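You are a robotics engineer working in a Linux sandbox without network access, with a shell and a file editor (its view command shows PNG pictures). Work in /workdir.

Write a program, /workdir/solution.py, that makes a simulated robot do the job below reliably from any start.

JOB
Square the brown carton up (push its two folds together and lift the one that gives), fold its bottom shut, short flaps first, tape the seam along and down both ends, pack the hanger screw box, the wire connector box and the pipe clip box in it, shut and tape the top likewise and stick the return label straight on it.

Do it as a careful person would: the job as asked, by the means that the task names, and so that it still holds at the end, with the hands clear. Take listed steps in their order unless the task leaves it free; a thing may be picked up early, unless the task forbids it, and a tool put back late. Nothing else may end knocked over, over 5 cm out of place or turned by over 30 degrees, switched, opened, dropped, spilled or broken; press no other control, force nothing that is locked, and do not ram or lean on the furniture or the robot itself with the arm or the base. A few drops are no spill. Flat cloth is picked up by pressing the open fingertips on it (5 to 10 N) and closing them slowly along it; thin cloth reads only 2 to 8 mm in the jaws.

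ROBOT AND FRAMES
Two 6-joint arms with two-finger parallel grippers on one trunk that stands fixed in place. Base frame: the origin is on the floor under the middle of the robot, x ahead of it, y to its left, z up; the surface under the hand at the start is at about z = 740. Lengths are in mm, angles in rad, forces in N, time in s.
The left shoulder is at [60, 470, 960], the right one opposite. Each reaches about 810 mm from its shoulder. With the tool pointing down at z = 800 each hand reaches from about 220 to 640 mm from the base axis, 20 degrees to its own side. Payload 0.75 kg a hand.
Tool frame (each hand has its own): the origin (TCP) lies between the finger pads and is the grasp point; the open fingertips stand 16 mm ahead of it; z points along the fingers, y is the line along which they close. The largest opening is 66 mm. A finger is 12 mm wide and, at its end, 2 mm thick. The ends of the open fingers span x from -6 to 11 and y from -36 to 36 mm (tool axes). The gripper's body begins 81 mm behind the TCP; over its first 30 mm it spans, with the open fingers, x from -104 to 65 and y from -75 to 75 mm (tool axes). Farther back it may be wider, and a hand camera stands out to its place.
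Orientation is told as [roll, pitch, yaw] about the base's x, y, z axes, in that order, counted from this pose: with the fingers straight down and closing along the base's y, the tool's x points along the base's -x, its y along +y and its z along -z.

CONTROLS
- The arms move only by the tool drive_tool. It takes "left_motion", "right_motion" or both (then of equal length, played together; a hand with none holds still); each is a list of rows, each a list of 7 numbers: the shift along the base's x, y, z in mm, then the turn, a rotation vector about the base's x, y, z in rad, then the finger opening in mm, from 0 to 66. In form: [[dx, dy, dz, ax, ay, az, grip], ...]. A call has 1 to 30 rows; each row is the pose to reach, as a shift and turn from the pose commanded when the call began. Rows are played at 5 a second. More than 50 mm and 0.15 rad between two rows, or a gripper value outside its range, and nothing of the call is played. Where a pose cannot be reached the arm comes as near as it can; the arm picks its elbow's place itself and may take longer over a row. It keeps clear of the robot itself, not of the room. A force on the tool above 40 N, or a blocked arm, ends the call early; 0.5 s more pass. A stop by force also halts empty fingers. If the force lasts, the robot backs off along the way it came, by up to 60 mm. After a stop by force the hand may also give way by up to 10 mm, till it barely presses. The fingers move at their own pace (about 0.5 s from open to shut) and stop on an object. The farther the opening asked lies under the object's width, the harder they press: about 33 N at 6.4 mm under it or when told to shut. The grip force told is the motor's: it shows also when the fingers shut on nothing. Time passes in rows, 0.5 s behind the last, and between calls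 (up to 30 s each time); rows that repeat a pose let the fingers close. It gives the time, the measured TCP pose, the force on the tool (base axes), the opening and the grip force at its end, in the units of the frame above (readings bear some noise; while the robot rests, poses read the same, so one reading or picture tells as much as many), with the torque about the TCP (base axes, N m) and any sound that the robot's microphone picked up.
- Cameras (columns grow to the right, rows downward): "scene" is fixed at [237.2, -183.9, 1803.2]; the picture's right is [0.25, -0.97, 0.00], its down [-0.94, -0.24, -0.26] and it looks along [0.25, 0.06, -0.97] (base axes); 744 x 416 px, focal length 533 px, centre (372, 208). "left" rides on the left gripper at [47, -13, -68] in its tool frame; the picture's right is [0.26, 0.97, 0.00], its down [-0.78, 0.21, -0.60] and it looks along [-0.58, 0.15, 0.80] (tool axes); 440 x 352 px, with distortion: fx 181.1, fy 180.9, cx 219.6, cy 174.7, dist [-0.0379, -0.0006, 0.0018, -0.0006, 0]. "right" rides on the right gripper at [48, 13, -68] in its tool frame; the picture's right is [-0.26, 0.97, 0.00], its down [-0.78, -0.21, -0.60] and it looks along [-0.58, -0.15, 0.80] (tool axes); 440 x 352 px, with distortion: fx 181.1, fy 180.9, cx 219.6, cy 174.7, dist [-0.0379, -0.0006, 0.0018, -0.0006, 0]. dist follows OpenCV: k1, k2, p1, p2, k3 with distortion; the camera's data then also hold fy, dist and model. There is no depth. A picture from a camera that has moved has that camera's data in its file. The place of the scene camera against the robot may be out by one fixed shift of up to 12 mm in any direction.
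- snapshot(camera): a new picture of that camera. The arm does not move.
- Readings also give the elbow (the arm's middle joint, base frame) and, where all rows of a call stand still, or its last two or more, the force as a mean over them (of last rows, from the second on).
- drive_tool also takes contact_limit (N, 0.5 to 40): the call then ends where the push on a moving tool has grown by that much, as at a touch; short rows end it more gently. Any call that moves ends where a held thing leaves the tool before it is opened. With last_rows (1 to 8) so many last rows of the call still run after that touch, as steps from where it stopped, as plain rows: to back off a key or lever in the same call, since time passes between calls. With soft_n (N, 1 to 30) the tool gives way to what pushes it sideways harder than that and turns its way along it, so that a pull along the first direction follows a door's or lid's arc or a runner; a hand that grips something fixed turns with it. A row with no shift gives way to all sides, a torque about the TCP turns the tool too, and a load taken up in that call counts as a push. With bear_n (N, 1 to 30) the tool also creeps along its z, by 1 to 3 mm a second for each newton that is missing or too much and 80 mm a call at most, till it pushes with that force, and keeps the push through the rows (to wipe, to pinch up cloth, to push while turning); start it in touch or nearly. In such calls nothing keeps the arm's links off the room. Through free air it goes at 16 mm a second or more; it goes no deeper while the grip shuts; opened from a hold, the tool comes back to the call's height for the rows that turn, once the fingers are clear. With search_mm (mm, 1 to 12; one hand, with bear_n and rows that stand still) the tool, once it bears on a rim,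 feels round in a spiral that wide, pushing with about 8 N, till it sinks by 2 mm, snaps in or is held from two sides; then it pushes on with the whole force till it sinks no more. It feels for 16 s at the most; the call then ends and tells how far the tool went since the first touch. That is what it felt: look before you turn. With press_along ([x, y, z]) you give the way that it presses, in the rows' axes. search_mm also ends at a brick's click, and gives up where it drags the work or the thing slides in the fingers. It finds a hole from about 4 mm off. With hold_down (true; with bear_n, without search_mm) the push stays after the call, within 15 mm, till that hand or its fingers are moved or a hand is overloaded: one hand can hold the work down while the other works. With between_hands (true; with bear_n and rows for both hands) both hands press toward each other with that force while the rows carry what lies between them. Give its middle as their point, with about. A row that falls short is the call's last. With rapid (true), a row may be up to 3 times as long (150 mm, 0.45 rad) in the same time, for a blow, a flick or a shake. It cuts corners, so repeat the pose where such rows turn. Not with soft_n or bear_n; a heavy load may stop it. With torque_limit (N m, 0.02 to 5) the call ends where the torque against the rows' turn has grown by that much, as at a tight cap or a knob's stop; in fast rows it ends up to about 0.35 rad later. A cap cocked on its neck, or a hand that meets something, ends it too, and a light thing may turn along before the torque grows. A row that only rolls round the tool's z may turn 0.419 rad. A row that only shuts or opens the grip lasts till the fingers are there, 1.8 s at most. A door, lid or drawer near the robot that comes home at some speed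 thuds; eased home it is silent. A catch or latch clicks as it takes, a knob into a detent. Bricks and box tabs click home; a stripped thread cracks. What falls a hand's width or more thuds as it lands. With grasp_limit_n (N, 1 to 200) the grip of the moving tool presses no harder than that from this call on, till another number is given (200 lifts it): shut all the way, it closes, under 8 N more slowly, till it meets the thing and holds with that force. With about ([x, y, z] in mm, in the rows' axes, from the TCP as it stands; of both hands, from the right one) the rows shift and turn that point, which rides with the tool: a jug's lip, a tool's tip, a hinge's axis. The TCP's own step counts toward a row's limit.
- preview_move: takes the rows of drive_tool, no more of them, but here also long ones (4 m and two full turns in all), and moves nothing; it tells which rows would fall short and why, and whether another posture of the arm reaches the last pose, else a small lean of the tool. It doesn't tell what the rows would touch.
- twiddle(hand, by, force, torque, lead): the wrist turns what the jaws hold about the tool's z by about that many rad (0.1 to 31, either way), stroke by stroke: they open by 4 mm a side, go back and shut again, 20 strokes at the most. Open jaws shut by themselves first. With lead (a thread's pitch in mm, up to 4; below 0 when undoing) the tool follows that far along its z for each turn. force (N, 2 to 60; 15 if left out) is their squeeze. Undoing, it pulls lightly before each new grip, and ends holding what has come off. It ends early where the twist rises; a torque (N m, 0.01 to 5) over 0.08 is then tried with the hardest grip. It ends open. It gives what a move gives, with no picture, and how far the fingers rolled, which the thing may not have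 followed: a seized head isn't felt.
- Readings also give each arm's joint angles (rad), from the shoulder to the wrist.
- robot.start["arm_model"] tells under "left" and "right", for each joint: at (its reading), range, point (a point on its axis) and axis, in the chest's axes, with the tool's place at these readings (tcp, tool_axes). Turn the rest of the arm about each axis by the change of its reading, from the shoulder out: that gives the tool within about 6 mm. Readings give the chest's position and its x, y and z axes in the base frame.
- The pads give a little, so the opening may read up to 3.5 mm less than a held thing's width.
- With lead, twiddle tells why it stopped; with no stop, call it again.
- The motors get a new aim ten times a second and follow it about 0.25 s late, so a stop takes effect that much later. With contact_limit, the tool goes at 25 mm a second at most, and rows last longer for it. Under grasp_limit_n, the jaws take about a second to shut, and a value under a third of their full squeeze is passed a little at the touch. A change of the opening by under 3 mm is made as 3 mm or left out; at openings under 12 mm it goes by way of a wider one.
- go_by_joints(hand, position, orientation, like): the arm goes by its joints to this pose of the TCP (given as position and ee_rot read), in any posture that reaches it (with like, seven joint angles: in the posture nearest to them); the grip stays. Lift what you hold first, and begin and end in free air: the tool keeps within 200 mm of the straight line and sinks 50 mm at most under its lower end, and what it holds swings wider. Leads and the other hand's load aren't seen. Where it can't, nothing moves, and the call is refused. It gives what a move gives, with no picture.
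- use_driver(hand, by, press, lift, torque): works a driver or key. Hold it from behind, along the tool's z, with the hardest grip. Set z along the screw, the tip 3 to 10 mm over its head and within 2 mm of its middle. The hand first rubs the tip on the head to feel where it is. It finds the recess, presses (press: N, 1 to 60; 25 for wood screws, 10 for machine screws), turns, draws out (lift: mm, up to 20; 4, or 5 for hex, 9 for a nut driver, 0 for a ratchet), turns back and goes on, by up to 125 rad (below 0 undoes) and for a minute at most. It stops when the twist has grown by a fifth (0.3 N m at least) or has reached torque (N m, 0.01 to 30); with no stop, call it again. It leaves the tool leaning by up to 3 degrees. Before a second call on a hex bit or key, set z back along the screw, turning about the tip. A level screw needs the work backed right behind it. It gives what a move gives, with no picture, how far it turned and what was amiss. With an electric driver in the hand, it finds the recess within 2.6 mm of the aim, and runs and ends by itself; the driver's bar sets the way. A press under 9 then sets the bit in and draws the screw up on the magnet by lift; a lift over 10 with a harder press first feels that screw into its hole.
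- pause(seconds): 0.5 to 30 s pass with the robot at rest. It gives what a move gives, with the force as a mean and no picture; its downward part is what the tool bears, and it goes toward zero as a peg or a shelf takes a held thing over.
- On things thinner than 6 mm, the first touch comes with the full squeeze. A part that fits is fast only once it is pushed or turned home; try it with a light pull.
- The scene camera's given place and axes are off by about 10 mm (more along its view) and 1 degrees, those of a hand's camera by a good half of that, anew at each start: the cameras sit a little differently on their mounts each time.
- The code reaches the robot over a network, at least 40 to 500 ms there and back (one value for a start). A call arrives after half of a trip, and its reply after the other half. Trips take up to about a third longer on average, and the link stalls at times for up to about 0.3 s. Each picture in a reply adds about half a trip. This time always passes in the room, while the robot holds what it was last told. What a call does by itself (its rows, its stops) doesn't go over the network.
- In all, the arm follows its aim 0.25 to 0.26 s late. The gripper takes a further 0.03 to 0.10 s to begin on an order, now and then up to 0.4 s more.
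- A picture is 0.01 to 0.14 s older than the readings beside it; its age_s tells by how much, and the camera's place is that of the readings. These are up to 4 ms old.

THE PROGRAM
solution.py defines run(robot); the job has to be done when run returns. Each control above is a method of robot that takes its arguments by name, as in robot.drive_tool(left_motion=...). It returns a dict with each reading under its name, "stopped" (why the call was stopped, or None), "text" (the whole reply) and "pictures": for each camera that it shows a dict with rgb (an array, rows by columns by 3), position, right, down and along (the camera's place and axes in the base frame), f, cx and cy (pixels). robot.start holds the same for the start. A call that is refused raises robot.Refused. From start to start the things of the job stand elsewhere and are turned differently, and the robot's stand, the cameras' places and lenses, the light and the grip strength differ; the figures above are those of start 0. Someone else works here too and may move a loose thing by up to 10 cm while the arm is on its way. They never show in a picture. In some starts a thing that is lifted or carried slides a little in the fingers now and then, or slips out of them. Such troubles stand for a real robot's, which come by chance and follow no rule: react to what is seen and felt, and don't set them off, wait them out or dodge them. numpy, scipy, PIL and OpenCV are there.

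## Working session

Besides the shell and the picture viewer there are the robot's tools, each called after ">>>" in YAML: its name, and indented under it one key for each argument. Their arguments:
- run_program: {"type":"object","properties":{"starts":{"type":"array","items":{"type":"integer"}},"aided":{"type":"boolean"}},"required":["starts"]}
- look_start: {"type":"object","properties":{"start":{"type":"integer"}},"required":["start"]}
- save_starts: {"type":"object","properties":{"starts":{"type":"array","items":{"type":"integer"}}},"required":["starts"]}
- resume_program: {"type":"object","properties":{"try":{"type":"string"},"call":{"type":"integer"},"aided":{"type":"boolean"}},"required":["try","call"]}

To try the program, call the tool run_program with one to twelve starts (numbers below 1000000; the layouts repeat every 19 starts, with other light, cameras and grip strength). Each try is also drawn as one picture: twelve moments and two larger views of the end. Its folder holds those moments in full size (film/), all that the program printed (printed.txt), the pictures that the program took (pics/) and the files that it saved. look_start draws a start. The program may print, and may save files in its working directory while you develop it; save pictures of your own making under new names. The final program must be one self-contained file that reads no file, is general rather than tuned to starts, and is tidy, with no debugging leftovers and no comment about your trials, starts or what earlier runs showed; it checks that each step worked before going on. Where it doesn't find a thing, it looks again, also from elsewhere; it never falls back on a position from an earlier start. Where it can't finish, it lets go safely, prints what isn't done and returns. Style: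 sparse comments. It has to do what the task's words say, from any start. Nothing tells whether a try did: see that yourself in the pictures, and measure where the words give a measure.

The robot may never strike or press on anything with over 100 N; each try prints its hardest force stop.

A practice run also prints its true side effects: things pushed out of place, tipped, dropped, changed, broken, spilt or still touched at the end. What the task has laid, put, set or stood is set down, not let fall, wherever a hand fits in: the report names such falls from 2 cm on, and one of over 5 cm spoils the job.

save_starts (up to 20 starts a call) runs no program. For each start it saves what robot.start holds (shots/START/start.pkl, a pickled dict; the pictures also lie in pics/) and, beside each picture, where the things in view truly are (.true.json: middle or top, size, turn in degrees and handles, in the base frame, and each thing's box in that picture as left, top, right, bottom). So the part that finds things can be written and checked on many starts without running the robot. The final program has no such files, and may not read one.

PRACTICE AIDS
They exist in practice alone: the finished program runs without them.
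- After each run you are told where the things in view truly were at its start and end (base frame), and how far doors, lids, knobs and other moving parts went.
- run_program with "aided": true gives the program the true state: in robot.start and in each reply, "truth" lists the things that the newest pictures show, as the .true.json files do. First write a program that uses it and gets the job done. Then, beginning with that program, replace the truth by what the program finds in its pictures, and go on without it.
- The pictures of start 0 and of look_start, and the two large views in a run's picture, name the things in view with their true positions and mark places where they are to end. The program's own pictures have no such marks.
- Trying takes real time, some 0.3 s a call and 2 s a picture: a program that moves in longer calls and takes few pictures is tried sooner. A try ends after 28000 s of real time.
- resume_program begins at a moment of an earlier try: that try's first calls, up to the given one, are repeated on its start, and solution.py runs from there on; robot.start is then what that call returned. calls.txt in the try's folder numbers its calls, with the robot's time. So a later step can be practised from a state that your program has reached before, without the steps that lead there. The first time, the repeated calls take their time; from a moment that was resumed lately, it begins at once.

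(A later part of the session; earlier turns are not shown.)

```bash
cd /workdir && ls && cat cfg.py && cat sm.sh && wc -l src/*.py
```

```text
__pycache__
aid.py
aided.py
build.py
cfg.py
cfg_pre.py
dev.py
ed.py
last.sh
lg.sh
lgs.sh
lib.py
lk.py
maps.py
mont.py
old
pics
resume.txt
rng.sh
runs
shots
sm.sh
solution.py
src
src_bak_0700
src_bak_1530
src_bak_1800
src_bak_2100
start0
t1.py
t2.py
t3.py
t4.py
tape.sh
tbox.py
tbp.py
tcal.py
tcal2.py
tcal3.py
tcarry.py
tdepth.py
tdraw.py
tf.py
tfin.py
tfit.py
tflap.py
tgun.py
tl.py
tlay.py
tls.py
tmarg.py
tplan.py
tsmall.py
tsnd.py
tsq.py
tt.py
twall.py
twhere.py
v
exec(open('/workdir/aided.py').read())
def main(s):
    s.watch=1
    whole(s,int(s.stepname[0]) if s.stepname[:1].isdigit() else 0)
#!/bin/bash
# sm.sh N: step summary of all starts of a run
for r in $(ls -d /workdir/runs/$1_start* | sort -V); do echo -n "${r##*/}: "; grep '^== [0-9e]\|Trouble\|GAVE\|ALL DONE\|^Some\|^The ' $r/log.txt | sed -E 's/^== ([0-9]|end) .*@call ([0-9]+).*/[\1@\2]/; s/Trouble: //' | tr '\n' ' ' | cut -c1-${2:-600}; echo; done
   299 src/a_base.py
   150 src/b_world.py
   529 src/c_core.py
   162 src/c_eyes.py
  1081 src/d_steps.py
     9 src/e_run.py
  2230 total
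```

```bash
cd /workdir && ./sm.sh 127 200
```

```text
127_start40: [0@0] [1@73] [2@154] [3@411] [4@431] [5@453] [6@473] [7@495] [8@516] [9@763] the carton slipped from the hands. an arm was stopped on its way. an arm was stopped on its way. an arm was stopped on its 

127_start41: [0@0] [1@131] the carton slipped from the hands. [2@196] the carton is not where it stood. the carton is not where it stood. the carton is not where it stood. the carton is not where it stood. the car

127_start42: [0@0] [1@121] the carton slipped from the hands. [2@197] an arm was stopped on its way. an arm was stopped on its way. an arm was stopped on its way. an arm was stopped on its way. an arm was stopped 

127_start44: [0@0] the hanger screw box could not be picked up. the hanger screw box could not be picked up. the hanger screw box could not be picked up. the hanger screw box could not be picked up. the hanger scr

127_start45: [0@0] [1@112] the carton slipped from the hands. [2@203] the carton slipped from the hands. an arm was stopped on its way. the carton slipped from the hands. the carton slipped from the hands. the car

127_start46: [0@0] [1@138] [2@231] [3@488] [4@508] [5@529] [6@582] [7@623] [8@661] [9@914] ALL DONE [end@1005] 

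127_start47: [0@0] the pipe clip box is out of reach. an arm was stopped on its way. an arm was stopped on its way. an arm was stopped on its way. an arm was stopped on its way. an arm was stopped on its way. GAVE

127_start50: [0@0] [1@123] [2@233] the tape does not take. some of the seam is bare. an arm was stopped on its way. an arm was stopped on its way. an arm was stopped on its way. an arm was stopped on its way. GAVE

127_start51: [0@0] [1@75] [2@145] the tape does not take. the tape does not take. the tape does not take. the tape does not take. the tape does not take. [3@925] [4@945] [5@967] [6@988] [7@1008] [8@1029] the tape 

127_start52: [0@0] [1@72] [2@196] the tape does not take. an arm was stopped on its way. an arm was stopped on its way. an arm was stopped on its way. an arm was stopped on its way. an arm was stopped on its way. 

127_start53: [0@0] [1@102] the carton would not square up. [2@396] a short flap stands up. the tape does not take. [3@787] [4@807] [5@829] [6@850] [7@870] [8@903] [9@1142] ALL DONE [end@1238] 

127_start55: [0@0] [1@99] [2@210] [3@461] [4@481] [5@503] [6@523] [7@545] [8@566] [9@813] ALL DONE [end@909] 
```

```bash
cd /workdir && sed -n 1,560p src/d_steps.py
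```

```text
# ---------------------------------------------------------------- the job

LEAN, LEVER = {'left': 11, 'right': 25}, {'left': 199, 'right': 241}
GRIP_DEPTH = 6
PACKING = {'wire connector box': dict(e=-55, slide=0, on=0, tilt=13, ahead=-22),
           'pipe clip box': dict(e=8, slide=34, on=0, tilt=8, ahead=0),
           'hanger screw box': dict(e=-45, slide=0, on=40, tilt=13, ahead=-13)}


class Job(Eyes):
    def __init__(self, robot):
        super().__init__(robot)
        self.load, self.gun_place, self.gun_lost = {}, None, False
        self.label_hold, self.label_laid = None, False
        self.tolerated = self.tapings = 0

    def withdraw(self, **ways):
        """Take hands off the work and out of the picture."""
        self.sync(*ways)
        self.go({h: within_reach(h, self.cmd[h][0] + by, self.cmd[h][1]) for h, by in ways.items()}, step=25)
        self.home(*ways)

    def persist(self, step, *args):
        """Every step begins with a look, so after a mishap the hands let go and it is done again."""
        for attempt in range(6):
            try:
                if attempt:
                    self.release()
                step(*args)
                return True
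            except Exception as trouble:
                print(f'Trouble: {trouble}.')
                log('' if isinstance(trouble, Failed) else __import__('traceback').format_exc()[-700:])
        return False

    def give_up(self):
        """Let go of everything; what cannot be put back in its place is set down where it is."""
        if not self.persist(self.release):
            for hand in self.load:
                self.press(hand, 8, tries=8)
                self.grip(hand, 66)
                self.shift(hand, 100 * Z)

    def holds(self, hand):
        return self.jaws[hand] == 0 and self.opening(hand) > 12

    def check_load(self):
        for hand, thing in self.load.items():
            if not self.holds(hand):
                raise Failed(f'the {thing} slipped from the fingers')

    def release(self):
        """Take the hands off the work, and set down what they carry."""
        self.sync(*HANDS)
        self.load = {h: thing for h, thing in self.load.items() if self.holds(h)}
        empty = [h for h in HANDS if h not in self.load]
        for h in empty:
            if self.jaws[h] + 1.5 < self.opening(h):
                self.grip(h, min(66, self.opening(h) + 25))
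        for h in self.load:
            self.lift(h, 130)
        if empty:
            self.withdraw(**{h: max(0, 1010 - self.tip(h)[2]) * Z - 25 * level(self.pose(h)[1][:, 2], 0) for h in empty})
        for h, thing in list(self.load.items()):
            if thing in BOXES:
                self.put_box(h, thing, self.free_spot(thing, lambda box: self.parking(box) + norm(box.c - SHOULDER[h]) * (h == 'right')))
            else:
                self.put_gun_back()
            self.home(h)

    def obstacles(self, *but):
        return [self.feeder, *gun_parts(self.gun)] + [box for name, box in self.boxes.items() if name not in but]

    # ---- boxes

    def box_grasp(self, hand, name, packing=False, box=None):
        """The most upright reachable grasp across a box that keeps clear of the other things, or the one for packing."""
        box, others, best = box or self.boxes[name], self.obstacles(name), None
        tilts, leans, ahead = (0, 10, -10, 20, -20, 30, -30, 38, -38), (0, 6, -6, 12, -12), 0
        if packing:
            tilts, leans, ahead = [PACKING[name]['tilt']], [0], PACKING[name]['ahead']
        if packing or self.carton.c[2] == ON_BOTTOM:
            k = self.places['top']
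            others.append(Thing(k.at(0, 15), k.az, (LENGTH + 8 + packing, WIDTH + 38 + packing, 190)))
        for half, tilt, lean in itertools.product((0, 180), tilts, leans):
            p = level(box.c + ahead * heading(box.az + half), TABLE + box.size[2] - GRIP_DEPTH)
            R = aim(box.az + half, tilt) @ turn(X, lean)
            if reaches(hand, p, R) and reaches(hand, p + 70 * Z, R):
                gap = hand_gap(p, R, others)
                cost = (abs(tilt) + 3 * abs(lean) + 4 * abs(joints(hand, p, R)[5]) + 8 * max(0, 4 - gap)
                        + max(0, stretch(hand, p, R) - 560))
                if (best is None or cost < best[0]) and gap > (0 if packing else -2):
                    best = cost, (p, R)

    def pick_box(self, hand, name, packing=0):
        """Lift a box; gives the height of the tool over its underside, or None if this hand cannot take it."""
        for _ in range(5):
            self.jaws[hand] = 66
            grasp = self.box_grasp(hand, name, packing)
            if grasp is None:
                return None
            p, R = grasp
            self.travel({hand: [within_reach(hand, p + 170 * Z, R, 575), (p - 72 * R[:, 2], R)]})
            if not self.see_box(hand, name):
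                continue
            grasp = self.box_grasp(hand, name, packing)
            if grasp is None or norm(grasp[0] - p) > 25 or norm(rotvec(grasp[1] @ R.T)) > .5:
                self.shift(hand, 100 * Z)
                continue
            p, R = grasp
            self.go({hand: (p + 28 * Z + self.cmd[hand][0] - self.pose(hand)[0], R)}, step=20)
            self.settle({hand: (p + 28 * Z, R)}, 1.5)
            if self.shift(hand, -28 * Z, step=10, contact_limit=18):
                self.settle({hand: (p, R)}, 4, 1)
                self.grip(hand, 0, 20, 5)
                height = self.pose(hand)[0][2] - TABLE
                if self.opening(hand) > BOXES[name][1] - 9 and self.lift(hand, 80) and self.holds(hand):
                    self.load[hand] = name
                    return height
                if self.holds(hand):
                    self.go({hand: (p, R)}, step=10)
                self.grip(hand, 66)
            self.lift(hand, 100)
        raise Failed(f'the {name} could not be picked up')

    def put_box(self, hand, name, place):
        size = BOXES[name]
        R = self.cmd[hand][1]
        turns = [turn(Z, wrap(place.az - self.boxes[name].az + half)) @ R for half in (0, 180)]
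        p = level(place.c, TABLE + size[2] - GRIP_DEPTH)
        R = min(turns, key=lambda R: 9 * (not reaches(hand, p, R)) + abs(joints(hand, p, R)[5]) + max(0, stretch(hand, p, R) - 555) / 10)
        self.travel({hand: [within_reach(hand, level(self.cmd[hand][0], TABLE + 190), self.cmd[hand][1], 525),
                            within_reach(hand, p + 150 * Z, R, 570)]})
        self.go({hand: [within_reach(hand, p + up * Z, R, 590) for up in (90, 20)]}, step=25)
        self.settle({hand: (p + 14 * Z, R)}, 4, 1)
        self.shift(hand, (p[2] - 2 - self.pose(hand)[0][2]) * Z, step=7)
        self.check_load()
        self.grip(hand, 66)
        del self.load[hand]
        self.shift(hand, 60 * Z)
        self.lift(hand, 60)
        self.boxes[name] = Thing(level(place.c, TABLE), place.az, size)

    def free_spot(self, name, cost, awkward=lambda box: 0):
        """The cheapest place for a box with room for the fingers round it."""
        edge, left_edge = self.edges
        spots = [Thing((x, y, TABLE), az, BOXES[name]) for x in np.arange(max(edge, 230) + 40, 640, 15)
                 for y in np.arange(left_edge - 42, -150, -15) for az in (0, 90)]
        best = None
        for score, box in sorted(((cost(box), box) for box in spots), key=lambda pair: pair[0]):
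            if best and score > best[0]:
                break
            rim = box.outline()
            if rim[:, 0].min() > edge + 12 and rim[:, 1].max() < left_edge - 12:
                fingers = np.array([box.at(e, f) for e in (-25, 25) for f in (-48, 48)])
                score += 4 * max(0, 20 - min(t.distance(np.r_[rim, fingers]).min() for t in self.obstacles(name))) ** 2
                if best is None or score < best[0]:
                    score += awkward(box)
                if best is None or score < best[0]:
                    best = score, box
        return best[1]

    def work_gap(self, box):
        points = outlines([box])
        return min(zone_gaps(k.c[None], k.az, STAGES[stage]['free'], points)[0] for stage, k in self.places.items())

    def parking(self, box):
        lane = zone_gaps(self.places['top'].c[None], self.places['top'].az, [(0, 330, -70, 70, 0)], outlines([box]))[0]
        far = max(0, norm(box.c[:2] - SHOULDER['left'][:2]) - 550)
        return max(0, 45 - self.work_gap(box)) ** 2 + .3 * norm(box.c[:2] - (470, 330)) + .2 * box.az + np.clip(20 - lane, 0, 60) + 2 * far

    def footprint(self):
        k = self.carton
        return Thing(k.at(-83), k.az, (408, 274, 9)) if k.c[2] < ON_BOTTOM else Thing(k.c, k.az, (LENGTH + 8, WIDTH + 8, 190))

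    def shove(self, name):
        """Drag a hemmed-in box by its top to where the fingers fit round it."""
        box, others = self.boxes[name], self.obstacles(name) + [self.footprint()]
        least = min(8, min(t.distance(box.outline()).min() for t in others) - 1)
        ways = sorted(itertools.product(range(30, 160, 20), range(0, 360, 15)), key=lambda way: way[0] * (1 + abs(sin(way[1]))))
        for (distance, az), hand in itertools.product(ways, HANDS):
            way = distance * heading(box.az + az)
            places = [Thing(box.c + t * way, box.az, box.size) for t in (.3, .6, .8, 1)]
            rim = np.concatenate([place.outline() for place in places])
            if min(t.distance(rim).min() for t in others) < least or not self.on_table(places[-1].c - (60, -70, 0)):
                continue
            poses = [tip_at(box.at(z=box.size[2]), aim(box.az + side, tilt)) for tilt in (0, 15, 30, -15) for side in (90, -90)]
            poses = [(p, R) for p, R in poses if all(reaches(hand, q, R, 580) and hand_gap(q, R, others) > 3 for q in (p, p + way))]
            if poses and all(self.box_grasp(hand, name, box=place) for place in places[2:]):
                break
        else:
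            raise Failed(f'the {name} is hemmed in')
        p, R = poses[0]
        self.jaws[hand] = 44
        self.travel({hand: (p + 130 * Z, R)})
        self.land(hand, p + 12 * Z, R)
        self.press(hand, 4)
        for _ in range(2):
            self.shift(hand, level(p + way - self.pose(hand)[0], 0), step=12, bear_n=6, press_along=[0, 0, -1])
        self.withdraw(**{hand: 110 * Z})
        self.see_boxes(name)

    def park(self, name):
        """Stand a box where the left hand can pack it from, to the left of all work on the carton."""
        def handover(box):
            return max(norm(box.c[:2] - SHOULDER[h][:2]) for h in HANDS) + .2 * (90 - box.az) + 9 * max(0, gap - carton.distance(box.outline()).min())

        def awkward(box):
            grasp = self.box_grasp('left', name, 50, box)
            return .5 * max(0, stretch('left', *grasp) - 560) ** 2 if grasp else 600

        carton = self.footprint()
        gap = 20 + carton.size[2] / 2.5
        if not any(self.box_grasp(h, name) for h in HANDS):
            self.shove(name)
        far = norm((self.boxes[name].c - SHOULDER['left'])[:2]) > 600 and self.box_grasp('right', name)
        if far or not self.pick_box('left', name):
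            self.home('left')
            if not self.pick_box('right', name):
                raise Failed(f'the {name} is out of reach')
            self.put_box('right', name, self.free_spot(name, handover))
            self.home('right')
            if not self.pick_box('left', name):
                raise Failed(f'the {name} is out of reach')
        self.put_box('left', name, self.free_spot(name, self.parking, awkward))

    def make_room(self):
        """Where the tape gun cramps the flat carton, it is slid aside until it is needed."""
        aside = Thing(self.gun.c - 90 * Y, self.gun.az, GUN)
        now, then = (plan_place(STAGES['square'], [self.feeder, *gun_parts(gun)], self.edges, self.carton)[0] for gun in (self.gun, aside))
        log('room', now, then)
        if now > then + 350 and not self.gun_place:
            self.gun_place = self.gun
            self.slide_gun(aside)
            self.home('right')

    def clear_table(self):
        self.survey()
        self.make_room()
        self.places = {stage: plan_place(STAGES[stage], self.obstacles(*BOXES), self.edges, self.carton)[1] for stage in STAGES}
        for name in sorted(BOXES, key=lambda name: -self.boxes[name].c[1]):
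            if self.work_gap(self.boxes[name]) < 30 or not self.box_grasp('left', name, 40):
                self.park(name)
        self.home('left')

    # ---- squaring

    def drag_flat(self, k, goal, e):
        """Slide the flat carton with the right fingertips at e along it."""
        az = azimuth((k.at(e) + goal.at(e)) / 2 - SHOULDER['right']) + (k.az - goal.az) / 2
        p, R = tip_at(level(k.at(e, 5), TABLE + 8 + WIDTH * sin(self.wall_angle)), aim(az, 12))
        self.jaws['right'] = 66
        self.travel({'right': [(p + 130 * Z, R), (p + 15 * Z, R)]})
        self.expect_lying(k, 25)
        self.press('right', 5)
        for _ in range(3):
            k, tip, (p, R) = self.carton, self.tip('right'), self.cmd['right']
            way, swing = level(goal.at(*k.local(tip)) - tip, 0), goal.az - k.az
            if norm(way) < 6 and abs(swing) < 3:
                break
            bend = X * way[0] if way[0] < 0 else Y * way[1]
            self.go({'right': [within_reach('right', p + bend, turn(Z, swing / 2) @ R), within_reach('right', p + way, turn(Z, swing) @ R)]},
                    step=18, swing=.06, bear_n=10, press_along=[0, 0, -1])
            self.carton = Thing(level(goal.c + self.tip('right') - tip - way, k.c[2]), goal.az)
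            self.see_lying(False)
        log('DRAG', e, I(goal.c), goal.az)
        self.withdraw(right=120 * Z)

    def better_place(self, k, gain):
        """Where the flat carton is easier to open by that much, and the spot to drag it by; drawn aside by one end, it turns about the other."""
        scene = STAGES['square'], self.obstacles(), self.edges, k

        def cost(place):
            return place_costs(*scene, level(place.c, 0)[None], place.az)[0]

        def room(place):
            return zone_gaps(place.c[None], place.az, [(-287, 121, -137, 137, 0)], outlines(self.obstacles()))[0]

        least, goal = plan_place(*scene, turns=k.az + vec(-4, 0, 4))
        plans = [(cost(k), None), (1.2 * least + gain, (goal, -10))]
        least, goal = plan_place(*scene)
        for e, pivot in (95, -196), (-196, 95):
            place = Thing(k.at(pivot) - pivot * heading(goal.az), goal.az)
            if room(place) > min(8, room(k)) and max(self.edges[0] + 40, ROBOT_FRONT + 130) < place.at(e)[0] < FAR_LIMIT - 130:
                plans.append((1.3 * least + 2 * gain + cost(place) / 1e4, (place, e)))
        log('flat', [round(c) for c, _ in plans])
        return min(plans, key=lambda plan: plan[0])[1]

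    def stops(self, k):
        """Poses of the left fingertips against the left fold, and higher up, where the wall can lean over them."""
< truncated 25 characters >oll):
            return [tip_at(level(k.at(LENGTH / 2 + 19), TABLE + up), aim(k.az + 180 + skew, tilt, roll))
                    for up, tilt in ((0, 45), (45, 66), (150, 45))]

        def awkward(way):
            rolls = [joints('left', *pose)[5] for pose in poses(*way)]
            cost = abs(way[0]) + 200 * (np.ptp(rolls) > 3.2) + 200 * max(0, max(np.abs(rolls)) - 2.6)
            return cost + sum(max(0, 25 - hand_gap(*pose, self.obstacles() + [PLATFORM])) + max(0, stretch('left', *pose) - 570)
                              + 200 * (not reaches('left', *pose, 606)) for pose in poses(*way))

        return poses(*min(itertools.product((0, 12, 24, -12), (-90, 90)), key=awkward))[:2]

    def expect_lying(self, k, tolerance):
        if norm(self.see_lying(False).c - k.c) > tolerance:
            raise Failed('the carton was moved')

    def lift_fold(self, k, angle, stop):
        """Push the folds together and lift the right one until the walls stand upright."""
        flat = angle < 20
        self.jaws.update(left=0, right=66)
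        hinge = level(k.at(-LENGTH / 2 + 15 * (not flat)), TABLE + 4)
        goals = {'left': stop,
                 'right': tip_at(level(k.at(-LENGTH / 2 - WIDTH - 22), TABLE), aim(k.az, 42)) if flat
                 else self.on_wall(hinge - 15 * k.e, angle, WIDTH + 15)}
        self.travel({h: [(p + 150 * Z, R), (p + 30 * Z, R)] for h, (p, R) in goals.items()})
        self.settle({h: (p + 15 * Z, R) for h, (p, R) in goals.items()}, 4)
        self.expect_lying(k, 12)
        self.press('left', 6)
        if flat:
            self.press('right', 3)
            start = self.pose('right')
            self.shift('right', 60 * k.e + 5 * Z, step=6, bear_n=1, press_along=[0, 0, -1])
            self.press('right', 10, k.e, tries=7)
            for _ in range(3):
                self.shift('right', 20 * Z, step=10, bear_n=10, press_along=list(k.e))
            tip = self.tip('right')
            angle = np.degrees(np.arcsin(np.clip((tip[2] - TABLE - 4) / (WIDTH + 6), 0, 1)))
            hinge = level(tip + (WIDTH + 6) * cos(angle) * k.e, TABLE + 4)
        else:
            start = self.pose('right')
            self.press('right', 5, cos(angle) * k.e - sin(angle) * Z)
        for a in np.linspace(angle, 92, 6)[1:]:
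            radius = norm(k.local(self.tip('right'))[::2] - k.local(hinge)[::2])
            if not 135 < radius < 192:
                self.go({'right': start}, step=12)
                raise Failed('the fold did not give')
            self.go({'right': self.on_wall(hinge, a, np.clip(radius, 155, 180))}, step=12, bear_n=7,
                    press_along=list(cos(a) * k.e - sin(a) * Z))

    def on_wall(self, hinge, angle, radius):
        k = self.carton
        return tip_at(hinge + radius * (sin(angle) * Z - cos(angle) * k.e), aim(k.az, np.interp(angle, (20, 90), (42, 20))))

    def overbend(self, R):
        """Lean the walls far past upright, as the creases spring back: the right fingertips push on until they slide onto the top."""
        k, lag = self.carton, level(self.cmd['left'][0] - self.pose('left')[0], 0)
        self.wall_angle = 90
        self.go({'left': tip_at(self.tip('left') + lag + 52 * Z, R)}, step=10)
        for gap, height in (222, 166), (194, 159), (160, 159):
            ahead = (self.tip('left') - self.tip('right')) @ k.e - gap
            self.shift('right', np.clip(ahead, 0, 45) * k.e + (TABLE + height - self.tip('right')[2]) * Z, step=7)
            log('    ', k.local(self.tip('right')), k.local(self.tip('left')))
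        self.press('right', 8, tries=1, hold_down=True)
        self.withdraw(left=100 * k.e + 110 * Z)
        self.sync('right')
        last = 180 - np.degrees(np.arcsin(np.clip((self.tip('right')[2] - TABLE - 8) / WIDTH, .7, 1)))
        for a, force in ((last + 134) / 2, 13), (134, 10), (118, 3), (102, 1):
            way = (WIDTH + 5) * ((sin(a) - sin(last)) * Z - (cos(a) - cos(last)) * k.e)
            self.shift('right', way * (1 if a > last else (.5, .5, 1)), step=10, bear_n=force, press_along=[0, 0, -1])
            log('    ', last, a, k.local(self.tip('right')))
            if a == 134:
                self.press('right', 12, tries=1)
                self.wait(1)
            last = a
        self.withdraw(right=100 * Z - 25 * k.e)

    def square(self):
        for attempt in range(8):
            k = self.see_lying()
            if self.wall_angle > 74:
                return
            move = attempt < 5 and self.better_place(k, 80 * (1 + attempt) if self.wall_angle < 20 else 2000)
            if move:
                self.drag_flat(k, *move)
            else:
                low, high = self.stops(k)
                self.lift_fold(k, self.wall_angle, low)
                self.overbend(high[1])
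        raise Failed('the carton would not square up')

    # ---- carrying

    def lifting_spot(self, k):
        """Stretched out, the left arm cannot lift the lying carton: the place to slide it to first."""
        centres = np.array([k.c + d * heading(a) for d in range(0, 140, 10) for a in range(60, 150, 10)])
        zones, points = [(-126, 126, -139, 139, 0), (0, 330, -85, 85, 45)], outlines(self.obstacles())
        gap = np.min([zone_gaps(k.c + t * (centres - k.c), k.az, zones, points) for t in (.5, 1)], 0)
        reach = np.linalg.norm((centres + LENGTH / 2 * k.e - SHOULDER['left'])[:, :2], axis=1)
        cost = (np.maximum(0, reach - 640) + 3 * np.maximum(0, 14 - gap) + .1 * np.linalg.norm(centres - k.c, axis=1)
                + 2 * np.maximum(0, max(ROBOT_FRONT + 135, self.edges[0] + 30) - centres[:, 0]))
        log('lifting', I(k.c), I(centres[cost.argmin()]), reach[cost.argmin()], gap[cost.argmin()])
        return centres[cost.argmin()]

    def carry(self, hold, goal, roll, place):
        """Take the carton between the fingertips at hold, roll it about its length and stand it at place."""
        top = max(hold.c[2], goal.c[2]) + 95
        spot = self.lifting_spot(hold) if roll == 90 else hold.c
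        # Squeezing, the arms give way forward; and the carton comes down well clear of what stands behind its place.
        goal = Thing(goal.c - (11 if roll < 180 else 17) * X, goal.az)
        clear = goal.c - np.clip(45 - zone_gaps(place.c[None], place.az, [FOOT], outlines([self.feeder]))[0], 0, 32) * X
        middle = level((spot + clear) / 2 - 8 * X, top)
        over = [(level(spot, top), hold.az, 0)]
        over += [(middle, (hold.az + goal.az) / 2, t) for t in np.linspace(0, 1, 2 + int(roll // 45))]
        down = [(c, goal.az, 1) for c in (level(clear, top), clear + 34 * Z, goal.c + 24 * Z, goal.c + 18 * Z)]

        def grasp(h, style, c, az, t, gap=0):
            twist, steep = style
            tilt = np.interp(c[2] if roll else hold.c[2], (811, 823, 845), (72, 76, 90))
            more = max(0, tilt - np.interp(c[2] if roll else 0, (top - 70, top), (58, 90))) if steep and (t or roll != 90) else 0
            R = aim(az + 90 + 90 * SIDE[h], tilt - more * (not loose), twist - SIDE[h] * roll * t)
            if loose:
                R = min((R @ turn(Y, a) for a in (more, -more)), key=lambda R: R[2, 2])
            return tip_at(c + SIDE[h] * (LENGTH / 2 + CARD + gap) * heading(az), R)

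        def strain(h, style):
            ends = [[(k.c + up * Z, k.az, t, gap) for up, gap in ((150, 60), (30, 60), (0, 30), (0, 0))] for t, k in enumerate((hold, goal))]
            poses = [grasp(h, style, *s) for s in ends[0] + over * (roll > 0) + ends[1][::-1]]
            q = np.array([joints(h, *pose)[5] for pose in poses])
            gap = min(hand_gap(*pose, self.obstacles() + [TOP]) for pose in poses)
            wrist = abs(q).max() + 40 * max(0, abs(q).max() - 2.75) + 4 * abs(np.diff(q)).max() + (not roll) * style[0] / 70
            return wrist + .1 * max(0, 35 - gap) + .4 * max(0, 20 - gap) + style[1] * (3 + 3 * loose * abs(sin(style[0] - roll)))

        def span():
            return norm(self.tip('left') - self.tip('right'))

        def squeeze(ways, force=10, **options):
            done = self.go(ways, bear_n=force, between_hands=True, **options)
            if span() < LENGTH - 25:
                raise Failed('the carton slipped from the hands')
            return done

        def follow(stations, step):
            for _ in range(3):
                ways = {h: [grasp(h, base[h], *station) for station in stations] for h in HANDS}
                if squeeze(ways, step=step):
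                    return
                stations = stations[np.argmin([row_count(self.cmd['left'], pose, 5, .03) for pose in ways['left']]):]

        # Until it is taped the carton shears between two points, so open fingers lie along its walls; they also steer it best.
        loose = roll < 180
        twists = [a for a in range(0, 360, 15) if not loose or abs(sin(a - roll)) < .55] if roll else [0, 180]
        base = {h: min(itertools.product(twists, (False, True)), key=lambda style: strain(h, style)) for h in HANDS}
        log('base', base)
        self.jaws.update(left=60 * loose, right=60 * loose)
        first = {h: grasp(h, base[h], hold.c - 5 * Z * (not loose), hold.az, 0, 24 + 6 * loose) for h in HANDS}
        self.travel({h: [grasp(h, base[h], hold.c + 150 * Z, hold.az, 0, 60), grasp(h, base[h], hold.c + 30 * Z, hold.az, 0, 35)]
                     for h in HANDS})
        self.go(first, step=15)
        self.settle(first, 5)
        self.go({h: (self.cmd[h][0] - SIDE[h] * 20 * hold.e, self.cmd[h][1]) for h in HANDS}, step=6)
        for _ in range(4):
            before = span()
            squeeze(dict(self.cmd), rest=7)
            if before - span() < 2:
                break
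        log('span', span(), [hold.local(self.tip(h)) for h in HANDS])
        for h in HANDS:
            self.cmd[h] = grasp(h, base[h], hold.c, hold.az, 0)[0], self.cmd[h][1]
        if roll:
            follow([(spot + 10 * Z, hold.az, 0), (spot + 25 * Z, hold.az, 0)], 6)
            follow(over, 18)
            self.flaps = dict.fromkeys(FLAPS, 0)
        self.carton = place
        follow(down if roll else [(goal.c + 8 * Z, goal.az, 1)], 18 if roll else 12)
        along = -np.mean([goal.local(self.tip(h))[0] for h in HANDS])
        drop = np.mean([self.tip(h)[2] for h in HANDS]) - goal.c[2] + 6
        squeeze({h: [(self.cmd[h][0] + along * goal.e - t * drop * Z, self.cmd[h][1]) for t in (.3, 1)] for h in HANDS}, 8, step=6)
        for _ in range(2):
            k = self.see_standing(hidden=True)
            if norm(k.c - place.c) < 10 and abs(k.az - place.az) < 4:
                break
            squeeze({h: (self.cmd[h][0] + place.at(SIDE[h] * LENGTH / 2) - k.at(SIDE[h] * LENGTH / 2), self.cmd[h][1])
                     for h in HANDS}, 8, step=5)
        squeeze(dict(self.cmd), 3, rest=3)
        # The lag of each arm is let out first, or the hand that leaves last would push the carton on.
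        rest = {h: (level(self.pose(h)[0], self.cmd[h][0][2]), self.cmd[h][1]) for h in HANDS}
        self.go({h: [(p, R), (p + SIDE[h] * 50 * goal.e, R)] for h, (p, R) in rest.items()}, step=10)
        self.withdraw(**{h: SIDE[h] * 20 * goal.e + 160 * Z for h in HANDS})

    def place_for(self, height):
        place = plan_place(STAGES['bottom' if height == ON_FLAPS else 'top'], self.obstacles(), self.edges, self.carton)[1]
        return Thing(level(place.c, height), place.az)

    def stand_up(self):
        if self.carton.c[2] != ON_FLAPS:
            self.square()
            k, place = self.carton, self.place_for(ON_FLAPS)
            self.carry(Thing(k.at(-103 / np.tan(np.radians(self.wall_angle)), 0, 103), k.az), Thing(place.at(0, 18), place.az), 90, place)
        self.see_standing()

    def turn_over(self):
        if self.carton.c[2] != ON_BOTTOM:
            k, place = self.see_standing(), self.place_for(ON_BOTTOM)
            self.carry(Thing(k.at(z=-18), k.az), Thing(place.at(z=18), place.az), 180, place)
        self.see_standing()

    def slide(self, place):
        k, up = self.carton, 30 * (self.carton.c[2] == ON_BOTTOM)
        place = Thing(level(place.c, k.c[2]), place.az)
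        self.carry(Thing(k.at(z=up), k.az), Thing(place.at(z=up), place.az), 0, place)
        log('SLIDE from', I(k.c), round(k.az), 'to', I(place.c), place.az)
        return self.see_standing()

    def line_up(self, *free):
        """Look at the standing carton and slide it back if it has left its place."""
        def excess(k):
            scene = STAGES['bottom' if k.c[2] == ON_FLAPS else 'top'], self.obstacles(), self.edges, k
            return place_costs(*scene, level(k.c, 0)[None], k.az)[0] - plan_place(*scene)[0] + (k.az - place.az) ** 2

        k = self.see_standing(*free)
        place = self.place_for(k.c[2])
        log('excess', excess(k), I(place.c), place.az)
        if excess(k) > self.tolerated + 250:
            k = self.slide(place)
            self.tolerated = min(excess(k), 300)
        return k

    # ---- flaps

    def fold_short(self):
        """Fold both short flaps far in, as they spring back; one that lands on the boxes stays under the right hand."""
        k, angles = self.carton, dict(self.flaps)
        packed = k.c[2] == ON_BOTTOM
        self.jaws.update(left=56, right=26 if packed else 56)

        def at(h, a):
            a = max(a, angles[h] - 25)
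            if packed and h == 'right':
                return tip_at(flap_point(k, h, 56, min(a, 96), 42, 4), aim(k.az, 48))
            R = aim(k.az + 90 + 90 * SIDE[h], np.interp(a, (85, 160), (27, -3)), 180)
            return tip_at(flap_point(k, h, np.interp(a, (60, 135), (62, 48)), a, 8 * packed, 4), R)

        first = {h: at(h, -90) for h in HANDS}
        self.travel({h: (level(p + SIDE[h] * 45 * k.e, k.c[2] + 165), R) for h, (p, R) in first.items()})
        self.go(first)
        self.settle(first, 3)
        stations = [a for a in (-8, 0, 8, 16, 26, 38, 52, 68, 84, 102, 120, 138, 155, 168) if a > min(angles[h] for h in HANDS) - 20]
        self.track({h: [at(h, a) for a in stations] for h in HANDS}, step=6)
        if packed:
            self.sync('right')
            self.press('right', 18, hold_down=True)
        self.wait(1)
        done = HANDS[:1] if packed else HANDS
        self.go({h: [at(h, 130), at(h, 95), at(h, 70)] for h in done}, step=14)
        self.withdraw(**{h: 70 * Z + SIDE[h] * 50 * k.e for h in done})
        self.flaps.update(left=95, right=95)
        self.see_standing(*done)
        if packed and self.tip('right')[2] > k.c[2] + 70:
            self.flaps['right'] = 55
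        if min(self.flaps[h] for h in HANDS) < 82:
            raise Failed('a short flap stands up')

    def pinch_flap(self, flap):
        """Anchor the carton by a standing flap."""
        self.jaws['right'] = 66
        p, R = tip_at(flap_point(self.carton, flap, 62, self.flaps[flap], 10, 0), aim(self.carton.az, 28))
        self.travel({'right': (p + 70 * Z, R)})
        self.land('right', p, R)
        self.grip('right', 0)
```

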